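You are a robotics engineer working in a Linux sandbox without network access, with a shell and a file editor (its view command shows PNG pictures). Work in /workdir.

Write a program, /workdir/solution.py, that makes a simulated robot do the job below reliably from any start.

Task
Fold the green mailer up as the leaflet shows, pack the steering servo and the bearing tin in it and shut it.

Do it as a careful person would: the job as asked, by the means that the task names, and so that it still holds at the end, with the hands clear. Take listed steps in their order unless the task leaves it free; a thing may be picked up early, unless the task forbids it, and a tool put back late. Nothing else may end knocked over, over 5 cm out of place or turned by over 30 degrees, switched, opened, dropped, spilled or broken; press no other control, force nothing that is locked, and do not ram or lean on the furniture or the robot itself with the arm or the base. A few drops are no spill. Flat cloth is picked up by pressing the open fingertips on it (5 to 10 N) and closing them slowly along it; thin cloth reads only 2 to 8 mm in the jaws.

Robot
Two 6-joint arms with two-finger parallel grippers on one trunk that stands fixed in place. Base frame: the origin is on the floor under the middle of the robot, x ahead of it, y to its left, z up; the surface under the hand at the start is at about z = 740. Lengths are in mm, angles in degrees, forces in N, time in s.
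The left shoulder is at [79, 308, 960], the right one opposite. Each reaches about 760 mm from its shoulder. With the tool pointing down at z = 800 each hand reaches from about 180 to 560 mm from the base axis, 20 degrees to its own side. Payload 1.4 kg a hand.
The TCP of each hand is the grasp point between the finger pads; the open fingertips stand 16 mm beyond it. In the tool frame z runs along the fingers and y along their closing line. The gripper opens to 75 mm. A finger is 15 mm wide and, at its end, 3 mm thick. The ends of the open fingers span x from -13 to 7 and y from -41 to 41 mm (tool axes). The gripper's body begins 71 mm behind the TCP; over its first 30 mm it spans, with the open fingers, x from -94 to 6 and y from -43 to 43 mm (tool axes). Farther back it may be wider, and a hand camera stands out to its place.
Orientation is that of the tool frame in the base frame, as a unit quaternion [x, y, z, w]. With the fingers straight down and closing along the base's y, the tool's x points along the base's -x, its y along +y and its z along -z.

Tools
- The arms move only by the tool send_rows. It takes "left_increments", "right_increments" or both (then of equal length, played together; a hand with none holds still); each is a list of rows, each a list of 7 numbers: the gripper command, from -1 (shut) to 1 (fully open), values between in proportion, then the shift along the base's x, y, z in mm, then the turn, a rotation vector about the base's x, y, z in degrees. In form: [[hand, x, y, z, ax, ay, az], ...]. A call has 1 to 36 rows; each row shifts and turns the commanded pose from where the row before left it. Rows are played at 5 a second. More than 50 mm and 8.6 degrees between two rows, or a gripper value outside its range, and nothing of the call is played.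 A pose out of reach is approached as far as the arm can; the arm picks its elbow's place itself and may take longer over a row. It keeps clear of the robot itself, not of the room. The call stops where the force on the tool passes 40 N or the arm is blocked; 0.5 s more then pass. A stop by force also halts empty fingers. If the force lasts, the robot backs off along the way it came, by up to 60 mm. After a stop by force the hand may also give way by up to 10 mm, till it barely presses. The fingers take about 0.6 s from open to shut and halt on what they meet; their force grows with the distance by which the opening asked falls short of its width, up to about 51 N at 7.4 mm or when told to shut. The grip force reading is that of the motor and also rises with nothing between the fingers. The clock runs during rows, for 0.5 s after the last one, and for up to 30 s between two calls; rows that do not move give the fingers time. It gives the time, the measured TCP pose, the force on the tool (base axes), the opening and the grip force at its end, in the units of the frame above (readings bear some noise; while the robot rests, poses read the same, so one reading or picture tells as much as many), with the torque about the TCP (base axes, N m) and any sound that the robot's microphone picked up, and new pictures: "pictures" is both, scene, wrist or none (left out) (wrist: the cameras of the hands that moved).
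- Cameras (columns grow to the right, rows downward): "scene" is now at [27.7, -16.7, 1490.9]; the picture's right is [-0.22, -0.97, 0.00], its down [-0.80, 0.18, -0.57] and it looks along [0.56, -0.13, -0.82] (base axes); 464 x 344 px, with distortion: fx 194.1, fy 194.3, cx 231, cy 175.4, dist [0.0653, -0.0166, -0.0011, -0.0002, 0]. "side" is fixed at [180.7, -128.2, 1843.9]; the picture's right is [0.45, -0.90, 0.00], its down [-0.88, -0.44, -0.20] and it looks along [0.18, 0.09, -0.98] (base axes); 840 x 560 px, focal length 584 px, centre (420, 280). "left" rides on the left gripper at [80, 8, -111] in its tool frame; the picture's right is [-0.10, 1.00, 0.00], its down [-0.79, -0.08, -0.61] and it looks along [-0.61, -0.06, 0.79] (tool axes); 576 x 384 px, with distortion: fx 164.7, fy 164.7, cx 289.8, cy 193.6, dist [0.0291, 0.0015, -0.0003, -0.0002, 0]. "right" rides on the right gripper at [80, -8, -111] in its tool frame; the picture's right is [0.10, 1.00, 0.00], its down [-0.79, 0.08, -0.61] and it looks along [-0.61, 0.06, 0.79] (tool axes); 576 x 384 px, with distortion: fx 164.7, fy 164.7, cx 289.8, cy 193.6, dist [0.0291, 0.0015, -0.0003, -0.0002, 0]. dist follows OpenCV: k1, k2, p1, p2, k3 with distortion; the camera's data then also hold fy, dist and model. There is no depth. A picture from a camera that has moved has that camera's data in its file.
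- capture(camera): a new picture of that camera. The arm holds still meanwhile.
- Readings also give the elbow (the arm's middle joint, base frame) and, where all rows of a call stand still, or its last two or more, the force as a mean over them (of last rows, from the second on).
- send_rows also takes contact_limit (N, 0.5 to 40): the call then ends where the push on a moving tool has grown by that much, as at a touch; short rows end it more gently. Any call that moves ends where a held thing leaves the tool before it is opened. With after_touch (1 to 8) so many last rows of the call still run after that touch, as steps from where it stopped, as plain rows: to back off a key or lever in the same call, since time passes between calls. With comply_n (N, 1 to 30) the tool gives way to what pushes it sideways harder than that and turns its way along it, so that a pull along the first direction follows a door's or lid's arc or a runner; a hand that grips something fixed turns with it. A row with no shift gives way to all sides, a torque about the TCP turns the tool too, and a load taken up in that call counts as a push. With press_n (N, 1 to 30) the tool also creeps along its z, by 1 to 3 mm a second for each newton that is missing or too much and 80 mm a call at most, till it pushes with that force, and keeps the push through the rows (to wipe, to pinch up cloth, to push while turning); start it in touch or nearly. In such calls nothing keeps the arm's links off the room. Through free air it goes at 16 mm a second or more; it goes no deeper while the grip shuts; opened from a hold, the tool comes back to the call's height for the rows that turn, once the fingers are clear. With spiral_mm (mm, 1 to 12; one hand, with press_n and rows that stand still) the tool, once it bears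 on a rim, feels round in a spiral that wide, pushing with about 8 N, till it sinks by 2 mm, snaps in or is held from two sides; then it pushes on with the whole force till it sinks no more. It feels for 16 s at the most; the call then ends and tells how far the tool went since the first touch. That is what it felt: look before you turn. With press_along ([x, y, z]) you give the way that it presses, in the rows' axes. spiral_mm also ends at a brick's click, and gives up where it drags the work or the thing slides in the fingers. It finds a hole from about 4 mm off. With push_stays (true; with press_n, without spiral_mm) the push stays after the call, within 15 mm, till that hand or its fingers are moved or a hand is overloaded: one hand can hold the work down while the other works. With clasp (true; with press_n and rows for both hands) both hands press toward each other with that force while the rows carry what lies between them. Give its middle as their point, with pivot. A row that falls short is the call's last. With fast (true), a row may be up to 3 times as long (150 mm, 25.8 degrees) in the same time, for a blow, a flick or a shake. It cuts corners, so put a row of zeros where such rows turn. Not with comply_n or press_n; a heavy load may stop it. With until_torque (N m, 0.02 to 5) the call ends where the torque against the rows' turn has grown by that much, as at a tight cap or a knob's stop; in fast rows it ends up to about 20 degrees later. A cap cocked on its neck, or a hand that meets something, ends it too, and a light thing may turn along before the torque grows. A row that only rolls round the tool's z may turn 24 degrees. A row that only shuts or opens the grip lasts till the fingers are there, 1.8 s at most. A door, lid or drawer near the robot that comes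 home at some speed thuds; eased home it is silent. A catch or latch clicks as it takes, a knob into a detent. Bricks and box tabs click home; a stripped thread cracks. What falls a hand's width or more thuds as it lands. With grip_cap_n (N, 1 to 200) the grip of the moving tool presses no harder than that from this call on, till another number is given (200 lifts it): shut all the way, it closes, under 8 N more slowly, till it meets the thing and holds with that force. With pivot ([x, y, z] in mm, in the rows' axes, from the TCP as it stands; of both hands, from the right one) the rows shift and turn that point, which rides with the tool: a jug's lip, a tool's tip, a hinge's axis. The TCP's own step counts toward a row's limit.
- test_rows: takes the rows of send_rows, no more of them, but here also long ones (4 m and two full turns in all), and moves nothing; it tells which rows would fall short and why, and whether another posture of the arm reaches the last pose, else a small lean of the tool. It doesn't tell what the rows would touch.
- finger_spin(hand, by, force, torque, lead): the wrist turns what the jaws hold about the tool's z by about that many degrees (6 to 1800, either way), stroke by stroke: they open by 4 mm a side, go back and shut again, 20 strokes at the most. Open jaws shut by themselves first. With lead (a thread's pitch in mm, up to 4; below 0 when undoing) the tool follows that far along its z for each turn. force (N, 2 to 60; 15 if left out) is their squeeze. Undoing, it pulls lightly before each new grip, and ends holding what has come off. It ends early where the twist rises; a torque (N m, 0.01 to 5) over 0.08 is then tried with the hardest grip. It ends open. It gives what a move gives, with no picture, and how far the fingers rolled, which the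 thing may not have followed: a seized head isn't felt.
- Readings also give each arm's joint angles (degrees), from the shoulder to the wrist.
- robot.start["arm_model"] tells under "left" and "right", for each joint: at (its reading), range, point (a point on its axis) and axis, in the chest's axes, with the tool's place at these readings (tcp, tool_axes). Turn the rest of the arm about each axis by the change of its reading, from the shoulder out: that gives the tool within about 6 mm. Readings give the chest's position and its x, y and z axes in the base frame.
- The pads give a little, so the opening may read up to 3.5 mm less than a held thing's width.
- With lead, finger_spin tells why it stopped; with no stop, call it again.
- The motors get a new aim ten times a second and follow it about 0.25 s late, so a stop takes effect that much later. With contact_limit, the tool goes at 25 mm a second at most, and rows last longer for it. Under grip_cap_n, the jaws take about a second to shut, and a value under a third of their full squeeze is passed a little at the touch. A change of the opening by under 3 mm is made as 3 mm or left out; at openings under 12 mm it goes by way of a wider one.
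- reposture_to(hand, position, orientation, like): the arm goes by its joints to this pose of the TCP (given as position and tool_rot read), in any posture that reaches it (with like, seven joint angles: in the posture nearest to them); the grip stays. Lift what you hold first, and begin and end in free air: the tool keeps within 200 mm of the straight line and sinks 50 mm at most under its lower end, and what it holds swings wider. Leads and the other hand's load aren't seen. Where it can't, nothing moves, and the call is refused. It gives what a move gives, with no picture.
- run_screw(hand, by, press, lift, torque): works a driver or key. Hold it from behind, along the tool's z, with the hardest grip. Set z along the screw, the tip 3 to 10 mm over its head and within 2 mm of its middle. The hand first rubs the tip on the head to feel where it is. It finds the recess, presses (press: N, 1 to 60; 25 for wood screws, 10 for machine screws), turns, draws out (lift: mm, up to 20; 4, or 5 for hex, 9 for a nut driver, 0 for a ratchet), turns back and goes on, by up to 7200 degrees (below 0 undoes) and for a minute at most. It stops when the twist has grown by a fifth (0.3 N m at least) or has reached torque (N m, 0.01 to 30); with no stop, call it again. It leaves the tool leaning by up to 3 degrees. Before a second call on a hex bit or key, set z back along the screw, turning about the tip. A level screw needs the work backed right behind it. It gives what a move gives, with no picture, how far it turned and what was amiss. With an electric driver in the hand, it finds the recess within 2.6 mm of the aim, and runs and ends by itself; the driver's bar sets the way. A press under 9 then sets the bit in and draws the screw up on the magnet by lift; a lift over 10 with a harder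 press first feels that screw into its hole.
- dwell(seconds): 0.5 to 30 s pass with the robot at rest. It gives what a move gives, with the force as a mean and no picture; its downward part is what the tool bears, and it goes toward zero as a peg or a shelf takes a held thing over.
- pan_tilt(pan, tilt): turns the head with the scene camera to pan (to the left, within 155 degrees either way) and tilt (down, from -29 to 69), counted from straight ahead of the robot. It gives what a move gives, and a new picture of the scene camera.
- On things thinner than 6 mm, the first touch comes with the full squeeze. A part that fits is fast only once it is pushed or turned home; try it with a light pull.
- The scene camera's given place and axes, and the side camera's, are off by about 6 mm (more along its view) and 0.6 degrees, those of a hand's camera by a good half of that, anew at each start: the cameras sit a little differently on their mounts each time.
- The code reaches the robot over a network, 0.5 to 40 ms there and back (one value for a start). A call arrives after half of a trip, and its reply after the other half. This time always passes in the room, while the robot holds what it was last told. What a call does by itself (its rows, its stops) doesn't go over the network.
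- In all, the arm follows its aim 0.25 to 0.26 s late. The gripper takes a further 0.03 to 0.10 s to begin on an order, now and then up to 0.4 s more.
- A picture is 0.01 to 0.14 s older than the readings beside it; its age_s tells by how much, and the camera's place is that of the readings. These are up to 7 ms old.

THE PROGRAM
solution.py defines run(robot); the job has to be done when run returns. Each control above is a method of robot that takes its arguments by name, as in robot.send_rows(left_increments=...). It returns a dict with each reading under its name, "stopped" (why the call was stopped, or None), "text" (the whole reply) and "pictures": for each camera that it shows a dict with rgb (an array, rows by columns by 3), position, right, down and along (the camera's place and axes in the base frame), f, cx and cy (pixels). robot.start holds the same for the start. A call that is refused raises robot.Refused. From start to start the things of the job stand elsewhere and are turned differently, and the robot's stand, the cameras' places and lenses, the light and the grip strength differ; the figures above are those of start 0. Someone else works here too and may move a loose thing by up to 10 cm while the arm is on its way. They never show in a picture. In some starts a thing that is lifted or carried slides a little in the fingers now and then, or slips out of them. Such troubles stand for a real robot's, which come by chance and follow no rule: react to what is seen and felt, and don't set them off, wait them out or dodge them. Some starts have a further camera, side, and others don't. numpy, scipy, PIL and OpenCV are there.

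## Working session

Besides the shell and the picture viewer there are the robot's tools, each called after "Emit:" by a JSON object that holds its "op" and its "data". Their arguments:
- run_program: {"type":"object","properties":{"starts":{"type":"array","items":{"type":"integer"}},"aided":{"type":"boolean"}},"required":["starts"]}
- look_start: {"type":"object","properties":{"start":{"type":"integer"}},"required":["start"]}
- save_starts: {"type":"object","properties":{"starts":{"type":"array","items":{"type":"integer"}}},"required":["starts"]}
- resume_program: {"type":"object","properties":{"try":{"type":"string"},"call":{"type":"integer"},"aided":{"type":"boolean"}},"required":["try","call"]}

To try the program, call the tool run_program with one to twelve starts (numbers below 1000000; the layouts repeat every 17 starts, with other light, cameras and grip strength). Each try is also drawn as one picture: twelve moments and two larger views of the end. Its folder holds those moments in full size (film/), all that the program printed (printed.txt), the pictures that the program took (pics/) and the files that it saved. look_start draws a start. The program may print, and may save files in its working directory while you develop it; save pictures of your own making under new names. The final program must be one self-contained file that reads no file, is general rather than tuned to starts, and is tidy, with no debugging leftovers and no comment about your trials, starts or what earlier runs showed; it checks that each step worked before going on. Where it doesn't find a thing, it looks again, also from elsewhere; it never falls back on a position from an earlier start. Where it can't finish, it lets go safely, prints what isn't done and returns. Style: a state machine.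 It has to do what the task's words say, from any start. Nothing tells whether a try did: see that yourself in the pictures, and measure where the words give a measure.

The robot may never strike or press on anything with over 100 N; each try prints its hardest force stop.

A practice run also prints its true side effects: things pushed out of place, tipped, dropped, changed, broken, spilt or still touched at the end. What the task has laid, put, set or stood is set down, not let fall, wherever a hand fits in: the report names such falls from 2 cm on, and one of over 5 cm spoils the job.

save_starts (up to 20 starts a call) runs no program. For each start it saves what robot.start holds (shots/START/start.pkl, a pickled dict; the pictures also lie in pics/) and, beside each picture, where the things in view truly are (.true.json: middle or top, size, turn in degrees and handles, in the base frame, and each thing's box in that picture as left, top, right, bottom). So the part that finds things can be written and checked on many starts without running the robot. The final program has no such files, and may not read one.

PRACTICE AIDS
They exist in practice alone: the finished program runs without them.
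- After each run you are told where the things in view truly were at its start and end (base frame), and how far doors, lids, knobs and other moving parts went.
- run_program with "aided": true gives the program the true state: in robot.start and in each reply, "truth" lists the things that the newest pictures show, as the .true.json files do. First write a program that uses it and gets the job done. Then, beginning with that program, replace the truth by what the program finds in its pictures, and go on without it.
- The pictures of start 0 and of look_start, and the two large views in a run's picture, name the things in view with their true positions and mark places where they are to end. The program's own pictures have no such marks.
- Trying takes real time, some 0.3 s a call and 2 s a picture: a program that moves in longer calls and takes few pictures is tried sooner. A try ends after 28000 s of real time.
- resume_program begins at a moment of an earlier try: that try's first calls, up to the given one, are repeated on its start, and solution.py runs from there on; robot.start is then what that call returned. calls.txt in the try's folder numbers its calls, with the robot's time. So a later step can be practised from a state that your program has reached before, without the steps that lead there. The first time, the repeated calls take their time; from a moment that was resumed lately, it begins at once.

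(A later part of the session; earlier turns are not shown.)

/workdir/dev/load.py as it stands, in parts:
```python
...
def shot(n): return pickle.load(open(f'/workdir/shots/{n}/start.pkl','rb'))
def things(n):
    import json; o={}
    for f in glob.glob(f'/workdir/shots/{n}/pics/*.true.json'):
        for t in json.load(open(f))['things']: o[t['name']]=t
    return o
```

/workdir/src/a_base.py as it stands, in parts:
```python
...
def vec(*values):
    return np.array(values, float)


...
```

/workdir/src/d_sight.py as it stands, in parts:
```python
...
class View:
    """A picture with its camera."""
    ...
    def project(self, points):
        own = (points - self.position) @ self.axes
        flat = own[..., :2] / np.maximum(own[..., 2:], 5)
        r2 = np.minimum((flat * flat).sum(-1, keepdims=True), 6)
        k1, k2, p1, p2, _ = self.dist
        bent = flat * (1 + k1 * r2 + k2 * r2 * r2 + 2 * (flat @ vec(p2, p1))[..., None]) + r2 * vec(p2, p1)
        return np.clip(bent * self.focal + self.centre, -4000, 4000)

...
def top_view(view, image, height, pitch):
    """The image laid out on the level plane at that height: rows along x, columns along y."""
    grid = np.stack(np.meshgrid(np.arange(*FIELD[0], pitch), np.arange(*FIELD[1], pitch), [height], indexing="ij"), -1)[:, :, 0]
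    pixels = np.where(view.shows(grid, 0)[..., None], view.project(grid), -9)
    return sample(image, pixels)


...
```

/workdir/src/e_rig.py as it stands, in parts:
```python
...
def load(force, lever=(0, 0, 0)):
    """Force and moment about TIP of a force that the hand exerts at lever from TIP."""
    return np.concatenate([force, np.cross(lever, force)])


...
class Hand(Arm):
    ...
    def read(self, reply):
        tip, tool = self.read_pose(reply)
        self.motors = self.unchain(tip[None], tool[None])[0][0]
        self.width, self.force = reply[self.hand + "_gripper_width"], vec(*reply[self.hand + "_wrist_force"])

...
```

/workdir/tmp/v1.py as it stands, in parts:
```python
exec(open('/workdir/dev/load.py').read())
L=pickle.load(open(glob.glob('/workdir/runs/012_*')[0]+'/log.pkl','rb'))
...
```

Emit:
{"op": "resume_program", "data": {"try": "051_start15", "call": 475, "aided": true}}

```text
start 15: the program ran to its end; ended at 943 s after 46 calls; force stops 0; side effects: none; picture: runs/052_start15/film.png
truly, at the start (base frame, mm): green mailer middle [364.0, -44.0, 741.0], turned -73.0 degrees; steering servo middle [481.0, 223.0, 750.0], turned -75.0 degrees; green mailer inside top [367.0, -43.0, 743.0], turned -73.0 degrees; bearing tin middle [467.0, -410.0, 748.0], turned -74.0 degrees; green mailer left outer wall middle [328.0, 71.0, 741.0], turned to -0.0 degrees (shut 90.0, open 0.0); green mailer left wall top middle [318.0, 102.0, 741.0], turned to 0.0 degrees (shut 90.0, open 0.0); green mailer left inner wall middle [308.0, 133.0, 741.0], turned to 0.0 degrees (shut 90.0, open 0.0); green mailer left back ear middle [409.0, 86.0, 741.0], turned to 0.0 degrees (shut 90.0, open 0.0); green mailer left front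 ear middle [252.0, 37.0, 741.0], turned to -0.0 degrees (shut 90.0, open 0.0); green mailer back wall middle [443.0, -19.0, 741.0], turned to -0.0 degrees (shut 90.0, open 0.0); green mailer front wall middle [284.0, -69.0, 741.0], turned to 0.0 degrees (shut 90.0, open 0.0); green mailer left lid wing middle [492.0, 102.0, 741.0], turned to 0.0 degrees (shut 90.0, open 0.0); green mailer lid middle [521.0, 5.0, 741.0], turned to -0.0 degrees (shut 90.0, open 0.0); green mailer right outer wall middle [400.0, -159.0, 741.0], turned to -0.0 degrees (shut 90.0, open 0.0); green mailer right back ear middle [475.0, -126.0, 741.0], turned to 0.0 degrees (shut 90.0, open 0.0); green mailer right front ear middle [318.0, -175.0, 741.0], turned to -0.0 degrees (shut 90.0, open 0.0)
truly, at the end (base frame, mm): green mailer middle [404.0, -7.0, 741.0], turned -94.0 degrees; steering servo middle [407.0, 20.0, 753.0], turned 177.0 degrees; green mailer inside top [408.0, -7.0, 743.0], turned -94.0 degrees; bearing tin middle [404.0, -35.0, 751.0], turned -80.0 degrees; green mailer right wall top middle [398.0, -95.0, 801.0], turned to 79.6 degrees (shut 90.0, open 0.0); green mailer left wall top middle [410.0, 80.0, 801.0], turned to 80.9 degrees (shut 90.0, open 0.0); green mailer right outer wall middle [398.0, -98.0, 771.0], turned to 89.6 degrees (shut 90.0, open 0.0); green mailer right inner wall middle [399.0, -91.0, 773.0], turned to 99.6 degrees (shut 90.0, open 0.0); green mailer left outer wall middle [411.0, 84.0, 771.0], turned to 89.6 degrees (shut 90.0, open 0.0); green mailer right lid wing middle [400.0, -87.0, 777.0], turned to 89.0 degrees (shut 90.0, open 0.0); green mailer left inner wall middle [410.0, 77.0, 773.0], turned to 98.3 degrees (shut 90.0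, open 0.0); green mailer left lid wing middle [411.0, 73.0, 777.0], turned to 89.0 degrees (shut 90.0, open 0.0)
truly, parts that move: green mailer left outer wall turns from 90 (shut) to 0 (open) degrees: -0 at the start, -0 to 89.6 on the way, 89.6 at the end; green mailer left wall top turns from 90 (shut) to 0 (open) degrees: 0 at the start, 0 to 80.9 on the way, 80.9 at the end; green mailer left inner wall turns from 90 (shut) to 0 (open) degrees: 0 at the start, 0 to 98.5 on the way, 98.3 at the end; green mailer left back ear turns from 90 (shut) to 0 (open) degrees: 0 at the start, 0 to 0 on the way, 0 at the end; green mailer left front ear turns from 90 (shut) to 0 (open) degrees: -0 at the start, -0 to 89.5 on the way, 89.5 at the end; green mailer back wall turns from 90 (shut) to 0 (open) degrees: -0 at the start, -0 to 91.3 on the way, 91.2 at the end; green mailer front wall turns from 90 (shut) to 0 (open) degrees: 0 at the start, 0 to 89.7 on the way, 89.2 at the end; green mailer left lid wing turns from 90 (shut) to 0 (open) degrees: 0 at the start, 0 to 89 on the way, 89 at the end
481 at  R(43,21,205) e(0,-0,1) r(0,-0,-0) F(0,-1,2) w31 | Louter=90 Ltop=81 Linner=98 Lbackear=90 Lfrontear=90 back=89 front=90 Llidwing=88 lid=3 Router=90 Rbackear=90 Rfrontear=90 Rinner=100 Rtop=80 tuck=36 Rlidwing=86 M(400,-11,741) -91 t0
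483 tuck74  R(43,0,173) e(1,1,2) r(1,0,0) F(1,2,5) w23 | lid=6 tuck=72 M(400,-11,741) -91 t0
485 tuck86  R(42,2,170) e(0,4,7) r(1,1,-0) F(1,2,4) w23 | tuck=74 M(400,-11,742) -91 t0
487 tuck98  R(41,8,164) e(-1,8,9) r(2,1,-0) F(3,0,6) w23 | tuck=85 M(400,-11,743) -91 t2
489 tuck106  R(41,7,157) e(-1,6,7) r(2,1,-0) F(2,-1,7) w23 | tuck=97 M(400,-11,742) -91 t1
491 tuck114  R(41,7,153) e(-1,5,8) r(2,1,-0) F(2,-1,6) w23 | tuck=103 M(400,-11,742) -91 t1
493 tuck122  R(41,9,149) e(-1,4,9) r(2,1,0) F(2,-0,7) w24 | tuck=109 M(400,-11,742) -91 t1
501 V  L(-43,32,142) e(2,2,2) r(0,-1,0) F(-0,4,3) w39 | lid=4 tuck=122 M(402,-15,741) -85 t0
503 handed  L(-43,32,142) e(2,2,2) r(0,-1,1) F(1,4,3) w39 |  M(403,-15,741) -85 t0
505 lid30  L(-42,-2,124) e(3,-3,1) r(-1,-1,-0) F(2,4,2) w39 | back=91 lid=30 M(402,-15,741) -85 t0
507 lid54  L(-41,-22,101) e(4,-4,6) r(-0,-1,-1) F(0,1,4) w40 | lid=50 Rlidwing=88 M(402,-14,741) -85 t0
509 lid68  L(-41,-29,79) e(4,-5,2) r(-0,-1,-2) F(-0,-1,5) w40 | lid=67 tuck=119 M(403,-14,741) -85 t0
511 on  R(36,-5,92) e(0,1,-0) r(0,0,-0) F(1,1,3) w0 |  M(403,-14,741) -85 t0
513 out  L(-163,-9,111) e(-0,19,10) r(4,0,1) F(0,0,-2) w57 | tuck=104 M(404,-7,741) -94 t0
515 pressed  R(36,-22,63) e(1,-9,-6) r(-2,0,0) F(1,0,12) w0 | lid=91 tuck=88 M(404,-7,741) -94 t0
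518 shut  R(32,-8,154) e(-3,5,6) r(2,1,-0) F(1,-0,-2) w0 |  M(404,-7,741) -94 t0
521 end  |  M(404,-7,741) -94 t0
```

View /workdir/runs/052_start15/film.png

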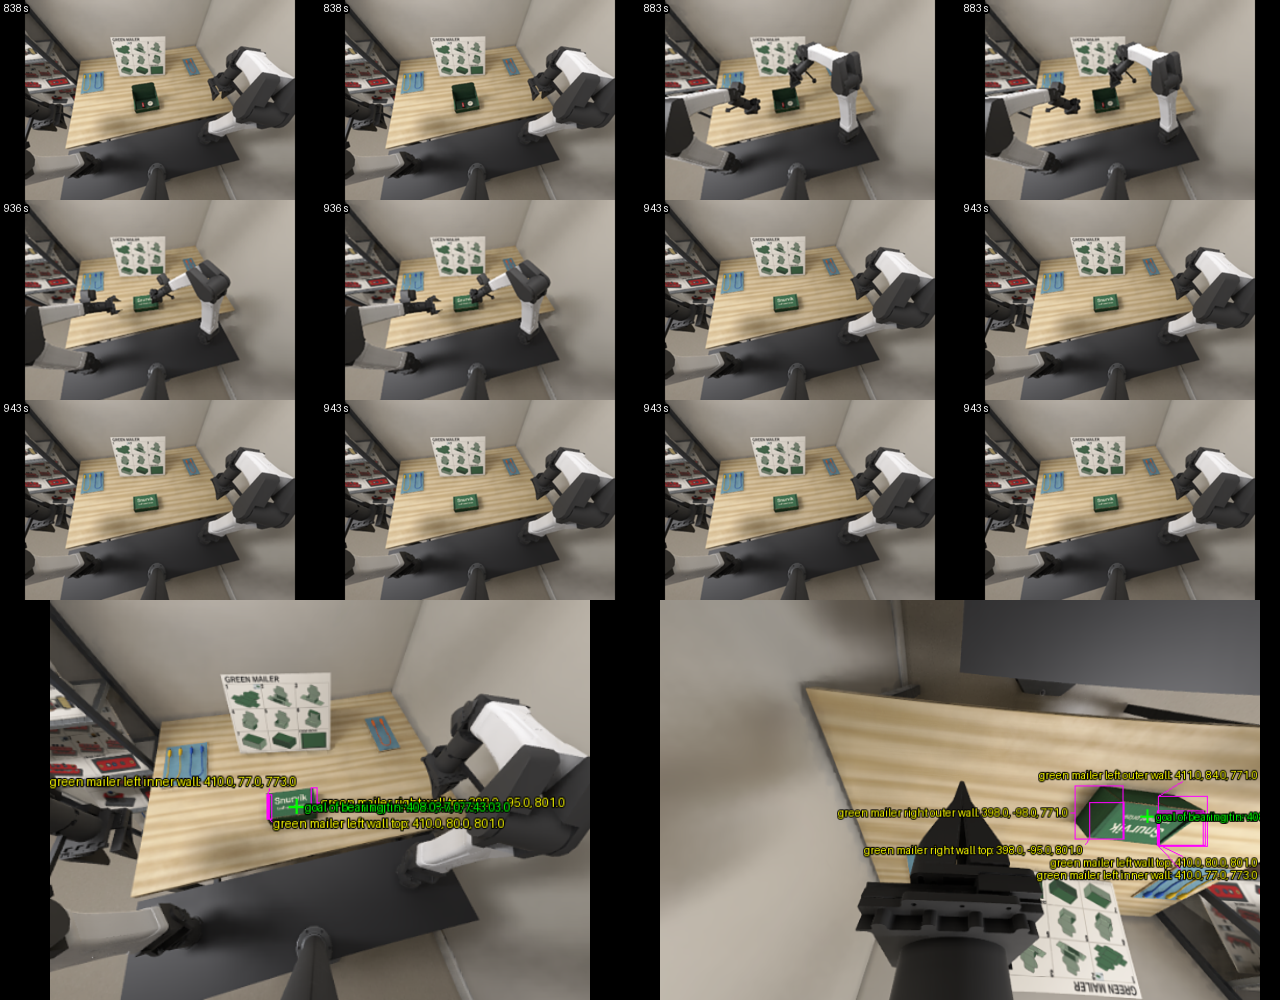

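```bash
cd /workdir
python3 - <<'E'
import pickle
L=pickle.load(open('runs/052_start15/log.pkl','rb'))
for l in L:
    if l['n']>=513:
        print(l['n'],l['r'].get('heard'),list(l['r'].get('pictures',[])),{x['name'][13:]:x['now'] for x in l['r'].get('truth',[]) if 'now' in x and any(k in x['name'] for k in('lid','tuck','back wall'))})
E
```

```text
513 None ['left'] {'right lid wing': 88.4, 'lid': 66.4, 'tuck flap': 104.0, 'back wall': 91.2, 'left lid wing': 88.4}
514 None [] {'right lid wing': 89.0, 'lid': 91.3, 'tuck flap': 88.3, 'back wall': 91.2, 'left lid wing': 89.0}
515 None ['right'] {'right lid wing': 89.0, 'lid': 91.3, 'tuck flap': 88.3, 'back wall': 91.2, 'left lid wing': 89.0}
516 None [] {'right lid wing': 89.0, 'lid': 91.3, 'tuck flap': 88.2, 'back wall': 91.2, 'left lid wing': 89.0}
517 None [] {'lid': 91.3, 'left lid wing': 89.0, 'right lid wing': 89.0, 'tuck flap': 88.2, 'back wall': 91.2}
518 None ['right'] {'lid': 91.3, 'left lid wing': 89.0, 'right lid wing': 89.0, 'tuck flap': 88.2, 'back wall': 91.2}
519 None [] {'right lid wing': 89.0, 'left lid wing': 89.0}
520 None ['scene'] {'right lid wing': 89.0, 'left lid wing': 89.0}
521 None ['scene'] {'right lid wing': 89.0, 'left lid wing': 89.0}
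```

```bash
cd /workdir && for n in 13 14 16 17 19 20 22; do echo "# $n"; cat dev/x$n.py; done; cat dev/load.py; grep -h "M(" runs/032_start15/printed.txt | cut -c1-150 | head -12; grep -h "M(" runs/033_start15/printed.txt | cut -c1-170; python3 dev/sheet.py 48 right,left 429,440,446,457 100 0 480 260 0.8 4
```

```text
# 13
def experiment(job):
    rig=job.rig; L,R=job.left,job.right; tap=rig.robot; cheat(job); m=job.mailer
    press_down(job,{L:(m.to_world([-40,38,3]),lean(job,L,-20,35,40))},15); rep(job,'hold',L)
    tool=lean(job,R,40,0,90)
    goto(job,R,m.to_world([45,-125,6]),tool,0,high=100); rep(job,'pre',R)
    rig.move({R:[Way(m.to_world([45,-100,4]),rows=4),Way(rows=1)]}); rep(job,'under',R)
    for A in (np.arange(15,61,5),np.arange(65,111,5),np.arange(115,149,4.1)):
        rig.move({R:arc(job,'front','front',45,-100,tool,A)+[Way(rows=2)]}); rep(job,'a%.0f'%A[-1],R)
    rig.wait(20); rep(job,'held',R)
    rig.move({R:arc(job,'front','front',45,-100,tool,np.arange(140,59,-8),gain=0)+[Way(m.to_world([45,-110,90]))]}); rep(job,'off',R)
    lift_off(job,L); rep(job,'end')
    checkpoint(job,'front')
# 14
def experiment(job):
    cheat(job); lay_out(job,Mailer([355,0,740],0)); checkpoint(job,'poseA'); A,B=roles(job); job.park(B)
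    pinch_up(job,A); cheat(job); fold_front(job); cheat(job); checkpoint(job,'front')
    crack_back(job); checkpoint(job,'back')
# 16
def experiment(job):
    cheat(job); A,B=roles(job)
    crack_back(job); cheat(job); checkpoint(job,'back')
    job.rig.move({A:[Way(job.mailer.to_world([0,280,200]))]})
    turn_box(job,A,Mailer([355,0,740],-90),22*A.side); cheat(job); checkpoint(job,'square')
    fold_back(job,A,B); cheat(job); checkpoint(job,'walls')
# 17
def experiment(job):
    cheat(job); A,B=job.left,job.right
    job.rig.move({A:[Way(vec(300,200,900),A.aimed()[1])]})
    fold_back(job,A,B); cheat(job); checkpoint(job,'walls')
# 19
def experiment(job):
    L,R=job.left,job.right
    if DRY: job.mailer.angles.update(back=83)
    crack_side(job,R,L); job.park(L,R); cheat(job); checkpoint(job,'crackR')
    roll_side(job,R,L); job.park(L,R); cheat(job); checkpoint(job,'rollR')
# 20
def experiment(job):
    L,R=job.left,job.right
    side_wall(job,R,L); job.park(L,R); cheat(job); checkpoint(job,'rollR')
    side_wall(job,L,R); job.park(L,R); cheat(job); checkpoint(job,'rollL')
    fold_wing(job,R,L); job.park(L,R); cheat(job); checkpoint(job,'wingR')
    fold_wing(job,L,R); job.park(L,R); cheat(job); checkpoint(job,'wingL')
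    shut(job,R,L); job.park(L,R); cheat(job); checkpoint(job,'shut')
# 22
def experiment(job):
    L,R=job.left,job.right
    side_wall(job,L,R); click(job,L,R); job.park(L,R); cheat(job); checkpoint(job,'rollL')
    fold_wing(job,R,L); job.park(L,R); cheat(job); checkpoint(job,'wingR')
    assert DRY or job.mailer.angles['wingR']>60
    fold_wing(job,L,R); job.park(L,R); cheat(job); checkpoint(job,'wingL')
    shut(job,R,L); job.park(L,R); cheat(job); checkpoint(job,'shut')
import glob,pickle,sys,time
for f in sorted(glob.glob('/workdir/src/*.py')): exec(compile(open(f).read(),f,'exec'))
np.set_printoptions(precision=1,suppress=True,linewidth=170)
def shot(n): return pickle.load(open(f'/workdir/shots/{n}/start.pkl','rb'))
def things(n):
    import json; o={}
    for f in glob.glob(f'/workdir/shots/{n}/pics/*.true.json'):
        for t in json.load(open(f))['things']: o[t['name']]=t
    return o
112 pinched from 65.6  L(-36,-73,18) e(-1,4,-2) r(-1,0,-0) F(-1,-3,19) w48 | Lfrontear=1 front=13 Rbackear=1 M(357,-2,742) -6 t0
114 off  L(-29,-83,88) e(6,-6,8) r(-3,-1,-1) F(0,0,-0) w72 | Lfrontear=1 front=13 Rbackear=1 M(357,-1,742) -6 t0
125 under  R(39,-111,1) e(-1,-13,-3) r(-2,0,-1) F(-5,-7,3) w0 | Lfrontear=1 front=6 Rbackear=1 M(357,-2,741) -6 t0
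127 a90  R(40,-65,46) e(0,-7,-2) r(-2,0,-1) F(-2,-7,1) w0 | Lfrontear=1 front=79 Rbackear=1 M(357,-2,741) -6 t0
129 a148  R(41,-18,30) e(1,-2,3) r(-0,0,-1) F(-3,-7,8) w0 | Lfrontear=-9 front=140 Rbackear=1 Rfrontear=-9 M(357,-2,741) -6 t0
131 held  R(41,-17,29) e(2,-1,2) r(-1,0,-0) F(-3,-6,8) w0 | Lfrontear=-15 front=142 Rbackear=1 Rfrontear=-15 M(358,-2,741) -6 t0
133 off  R(46,-107,92) e(6,3,2) r(1,-2,-0) F(-0,0,-1) w0 | front=85 Rbackear=1 M(358,-2,741) -6 t0
144 grip  R(32,-57,40) e(2,1,-0) r(-0,-1,0) F(1,0,4) w3 | front=85 Rbackear=1 M(358,-4,741) -6 t0
146 tilted  R(30,-83,28) e(0,-1,-1) r(-0,-0,-0) F(0,-1,4) w3 | front=49 Rbackear=1 M(356,-6,745) -6 t4
148 under  L(7,209,65) e(-3,-1,-0) r(0,0,-0) F(2,2,-3) w0 | front=49 Rbackear=1 M(356,-5,745) -6 t4
150 rest  R(29,-76,32) e(-1,-0,-2) r(-0,0,-0) F(-1,0,-2) w29 | front=65 Rbackear=1 M(356,0,742) -6 t0
153 pressed  R(22,26,2) e(-2,4,-1) r(0,-0,0) F(1,2,16) w0 L(7,209,65) e(-3,-1,-0) r(0,0,-0) F(1,2,-3) w0 | front=68 Rbackear=1 M(356,-1,741) -6 t0
146 grip  R(-21,-53,36) e(3,4,2) r(1,-1,0) F(1,-1,3) w2 | front=89 Rbackear=1 M(357,-3,741) -6 t0
149 lifted  R(-21,-20,98) e(3,-9,0) r(-2,-0,0) F(-1,-8,-2) w2 L(-2,87,5) e(-2,-1,2) r(-2,0,0) F(-0,2,17) w0 | Ltop=-6 back=35 front=74 Rbackear=1 M(359,7,773) -6 t35
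153 free  R(-24,-54,119) e(0,1,4) r(1,1,0) F(-0,0,-2) w31 | Louter=1 Ltop=-1 Linner=-1 back=15 front=83 Router=1 Rbackear=1 M(358,-1,756) -6 t15
156 pressed  R(11,24,2) e(-4,2,-1) r(1,1,0) F(0,2,14) w0 L(-12,293,10) e(3,3,-0) r(0,-0,0) F(-2,-2,2) w0 | Ltop=-1 Linner=-1 back=15 front=83 Rbackear=1 M(357,-3,741) -6 
163 under  L(8,237,6) e(-3,-1,1) r(-1,0,-0) F(2,2,-4) w0 | Ltop=-1 Linner=-1 back=15 front=83 Rbackear=1 M(357,-3,741) -6 t0
165 raised  L(10,116,169) e(0,1,0) r(1,-0,0) F(0,2,-2) w0 | Ltop=-1 Linner=-1 back=64 front=83 lid=10 Rbackear=1 tuck=3 M(357,-4,741) -6 t0
168 off  L(-9,284,101) e(6,4,1) r(1,-1,1) F(-3,-2,1) w0 | Ltop=-1 Linner=-1 back=32 front=83 lid=1 Rbackear=1 tuck=1 M(357,-4,741) -6 t0
180 grip  L(20,-60,40) e(-2,-1,-2) r(-0,0,-0) F(-1,0,4) w3 | Ltop=-1 Linner=-1 back=31 front=90 Rbackear=1 tuck=1 M(357,-10,741) -7 t0
182 turned  L(23,-58,41) e(1,1,-2) r(0,-0,0) F(3,2,-2) w3 | Linner=-1 back=30 front=89 Rbackear=1 tuck=1 M(358,-6,742) -90 t0
190 under  L(-108,172,35) e(-0,-3,2) r(0,0,-1) F(-0,5,-2) w0 | Linner=-1 back=30 front=85 Rbackear=1 tuck=1 M(359,-6,741) -90 t0
192 a88  L(-111,68,120) e(-3,1,-5) r(-0,0,0) F(-3,5,-2) w0 | Linner=-1 back=64 front=85 Llidwing=8 lid=5 Router=2 Rtop=3 tuck=1 M(337,-4,753) -82 t5
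194 a146  L(-111,-47,68) e(-3,-1,-8) r(-0,2,1) F(-3,2,1) w0 | Linner=-1 back=60 front=85 Llidwing=2 lid=4 Rtop=1 tuck=1 M(269,-18,742) -58 t0
196 held  L(-110,-48,66) e(-2,-2,-9) r(-0,2,0) F(-2,1,1) w0 | Linner=-1 back=60 front=85 Llidwing=2 lid=3 Rtop=1 tuck=1 M(269,-18,742) -57 t0
198 off  L(-179,100,130) e(-1,4,1) r(0,1,1) F(2,-4,1) w0 | Linner=-1 back=32 front=85 Llidwing=1 lid=1 Rtop=1 tuck=1 M(273,-17,741) -59 t0
```

View /workdir/tmp/a.png

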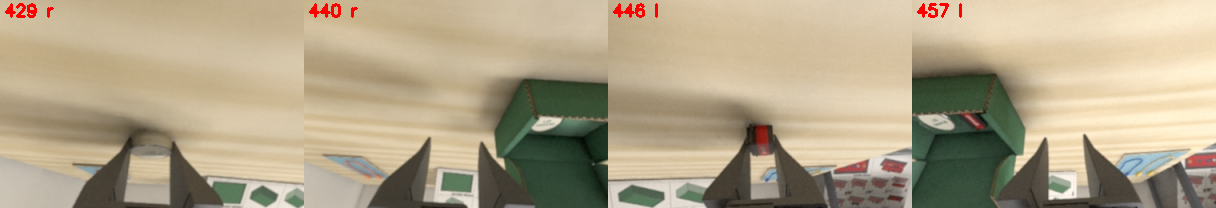

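```bash
cd /workdir && cat > tmp/t2.py <<'E'
exec(open('/workdir/dev/load.py').read())
ims=[]
for n in (0,3,5,7,9,12,14,16):
    v=View(shot(n)['pictures']['scene']); t=top_view(v,v.rgb,742,4)[::-1,::-1]
    im=np.ascontiguousarray(t[...,::-1]).astype('uint8'); cv2.putText(im,str(n),(4,16),0,.6,(0,0,255),2); ims.append(im)
cv2.imwrite('/workdir/tmp/a.png',np.vstack([np.hstack(ims[i:i+4]) for i in (0,4)]))
for n in range(17):
    T=things(n); print(n,[ (k[:7],[round(c) for c in T[k]['centre'][:2]],round(T[k]['yaw']),T[k]['size']if 'mail' not in k and n<3 else '') for k in('green mailer','steering servo','bearing tin') if k in T],shot(n)['head pan, tilt'])
E
python3 tmp/t2.py
```

```text
0 [('green m', [383, -140], -120, ''), ('steerin', [473, 240], -125, [54.0, 32.0, 20.0]), ('bearing', [466, -376], -86, [47.0, 47.0, 16.0])] [-12.8, 54.9]
1 [('green m', [347, -81], -75, ''), ('steerin', [400, 230], -81, [54.0, 32.0, 20.0]), ('bearing', [402, -412], -112, [47.0, 47.0, 16.0])] [-8.3, 59.6]
2 [('green m', [443, 142], -102, ''), ('steerin', [431, 402], -120, [54.0, 32.0, 20.0]), ('bearing', [463, -229], -66, [47.0, 47.0, 16.0])] [8.2, 59.8]
3 [('green m', [306, 51], -63, ''), ('steerin', [428, 345], -89, ''), ('bearing', [385, -256], -71, '')] [7.6, 65.4]
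4 [('green m', [408, -49], -134, ''), ('steerin', [515, 274], -80, ''), ('bearing', [532, -377], -70, '')] [0.9, 61.1]
5 [('green m', [265, 93], -96, ''), ('steerin', [334, 384], -64, ''), ('bearing', [353, -258], -113, '')] [7.8, 68.6]
6 [('green m', [451, -69], -84, ''), ('steerin', [493, 266], -95, ''), ('bearing', [521, -368], -95, '')] [-2.2, 58.7]
7 [('green m', [460, 140], -36, ''), ('steerin', [474, 420], -112, ''), ('bearing', [490, -228], -78, '')] [11.2, 59.3]
8 [('green m', [407, -181], -108, ''), ('steerin', [484, 186], -83, ''), ('bearing', [458, -413], -96, '')] [-13.1, 61.6]
9 [('green m', [479, 57], -84, ''), ('steerin', [495, 320], -89, ''), ('bearing', [527, -296], -124, '')] [-8.7, 54.5]
10 [('green m', [473, -131], -64, ''), ('steerin', [536, 174], -95, ''), ('bearing', [562, -459], -107, '')] [0.8, 51.1]
11 [('green m', [440, 125], -70, ''), ('steerin', [480, 342], -82, ''), ('bearing', [436, -275], -84, '')] [15.9, 65.9]
12 [('green m', [471, 0], -78, ''), ('steerin', [559, 279], -104, ''), ('bearing', [525, -394], -75, '')] [-10.7, 60.9]
13 [('green m', [279, 63], -78, ''), ('steerin', [380, 336], -76, ''), ('bearing', [379, -312], -120, '')] [3.5, 67.1]
14 [('green m', [299, -6], -118, ''), ('steerin', [337, 376], -106, ''), ('bearing', [358, -277], -97, '')] [10.3, 63.1]
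15 [('green m', [364, -44], -73, ''), ('steerin', [481, 223], -75, ''), ('bearing', [467, -410], -74, '')] [-12.8, 62.3]
16 [('green m', [246, -22], -122, ''), ('steerin', [349, 315], -114, ''), ('bearing', [337, -327], -58, '')] [-6.2, 70.0]
```

View /workdir/tmp/a.png

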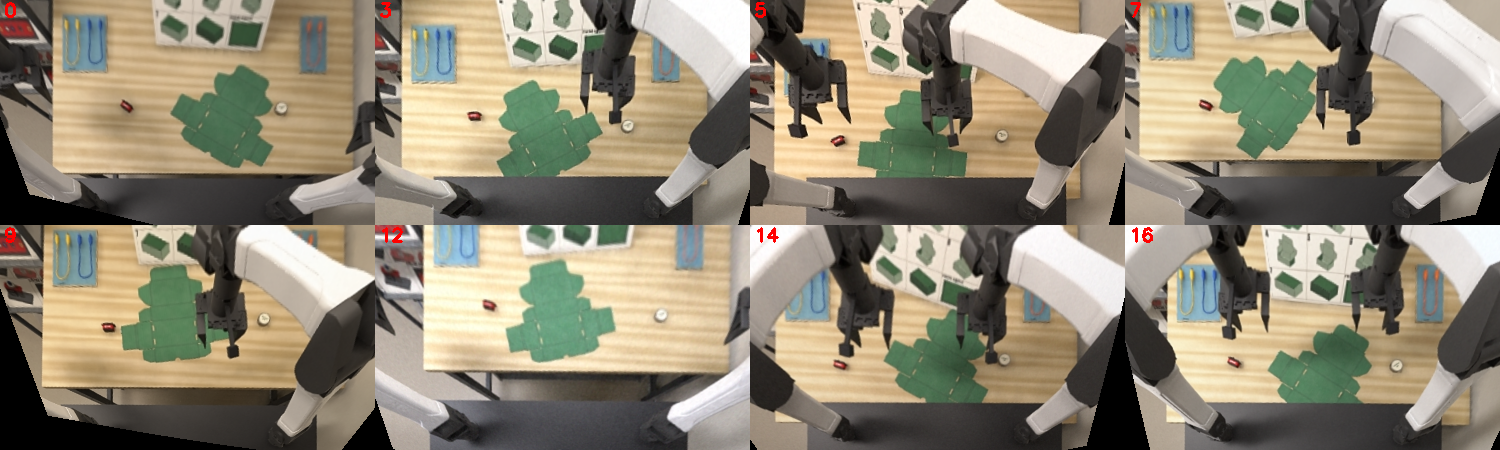

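```bash
cd /workdir && cat > tmp/t3.py <<'E'
exec(open('/workdir/dev/load.py').read())
np.set_printoptions(precision=3)
ims=[]
for n in range(17):
    v=View(shot(n)['pictures']['scene']); T=things(n); c=T['green mailer']['centre']
    w=top_view(v,v.warm,742,4); g=top_view(v,v.green,742,4); s=top_view(v,v.rgb.sum(-1),742,4)
    X,Y=np.meshgrid(np.arange(0,900,4),np.arange(-750,750,4),indexing='ij')
    k=(abs(X-c[0]-30)<100)&(abs(Y)<480)&(g<0)&(w>.05)&(s>200)
    o=''
    for nm in('bearing tin','steering servo'):
        if nm in T:
            p=v.project(vec(*T[nm]['centre'][:2],756)); x,y=np.round(p).astype(int)
            o+=' %s w%.3f s%.0f'%(nm[:4],np.percentile(v.warm[y-3:y+4,x-3:x+4],25),np.median(v.rgb[y-3:y+4,x-3:x+4].sum(-1)))
            ims.append(cv2.resize(v.rgb[y-14:y+14,x-14:x+14,::-1].astype('uint8'),None,fx=4,fy=4,interpolation=cv2.INTER_CUBIC))
    print(n,np.percentile(w[k],[2,10,50,90]),np.percentile(g[k],[5,95]),np.percentile(s[k],[2,50,98]).round(),o)
ims+=[0*ims[0]]*(-len(ims)%12)
cv2.imwrite('/workdir/tmp/a.png',np.vstack([np.hstack(ims[i:i+12]) for i in range(0,len(ims),12)]))
E
python3 tmp/t3.py
```

```text
0 [0.092 0.11  0.127 0.145] [-0.058 -0.038] [363. 469. 599.]  bear w0.060 s529 stee w0.181 s248
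1 [0.099 0.139 0.156 0.176] [-0.075 -0.046] [254. 468. 546.]  bear w0.090 s544 stee w0.170 s240
2 [0.062 0.09  0.12  0.145] [-0.053 -0.019] [255. 540. 692.]  bear w0.056 s623 stee w0.176 s316
3 [0.071 0.091 0.116 0.14 ] [-0.053 -0.022] [390. 513. 696.]  bear w0.051 s625 stee w0.176 s174
4 [0.088 0.129 0.148 0.169] [-0.067 -0.041] [240. 548. 633.]  bear w0.081 s622 stee w0.083 s247
5 [0.089 0.114 0.144 0.172] [-0.074 -0.039] [295. 467. 655.]  bear w0.085 s535 stee w0.188 s226
6 [0.075 0.08  0.094 0.112] [-0.031 -0.017] [386. 523. 616.]  bear w0.031 s498 stee w0.109 s272
7 [0.074 0.092 0.121 0.144] [-0.056 -0.025] [279. 518. 660.]  bear w0.021 s187 stee w0.154 s267
8 [0.082 0.096 0.133 0.156] [-0.067 -0.024] [351. 600. 684.]  bear w0.061 s669 stee w0.149 s348
9 [0.06  0.123 0.143 0.166] [-0.067 -0.03 ] [235. 541. 623.]  bear w0.080 s523 stee w0.142 s460
10 [0.07  0.076 0.089 0.104] [-0.032 -0.014] [285. 622. 691.]  bear w0.017 s259 stee w0.121 s304
11 [0.091 0.112 0.13  0.151] [-0.063 -0.037] [433. 545. 643.]  bear w0.062 s641 stee w0.189 s192
12 [0.053 0.061 0.088 0.109] [-0.044 -0.007] [463. 660. 722.]  bear w0.020 s685 stee w0.151 s265
13 [0.122 0.148 0.177 0.204] [-0.093 -0.053] [295. 436. 631.]  bear w0.117 s479 stee w0.106 s156
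14 [0.092 0.107 0.135 0.163] [-0.068 -0.035] [284. 436. 627.]  bear w0.075 s452 stee w0.179 s254
15 [0.08  0.092 0.111 0.135] [-0.049 -0.029] [361. 517. 631.]  bear w0.062 s457 stee w0.009 s125
16 [0.059 0.075 0.112 0.141] [-0.055 -0.019] [331. 563. 687.]  bear w0.056 s549 stee w0.148 s310
```

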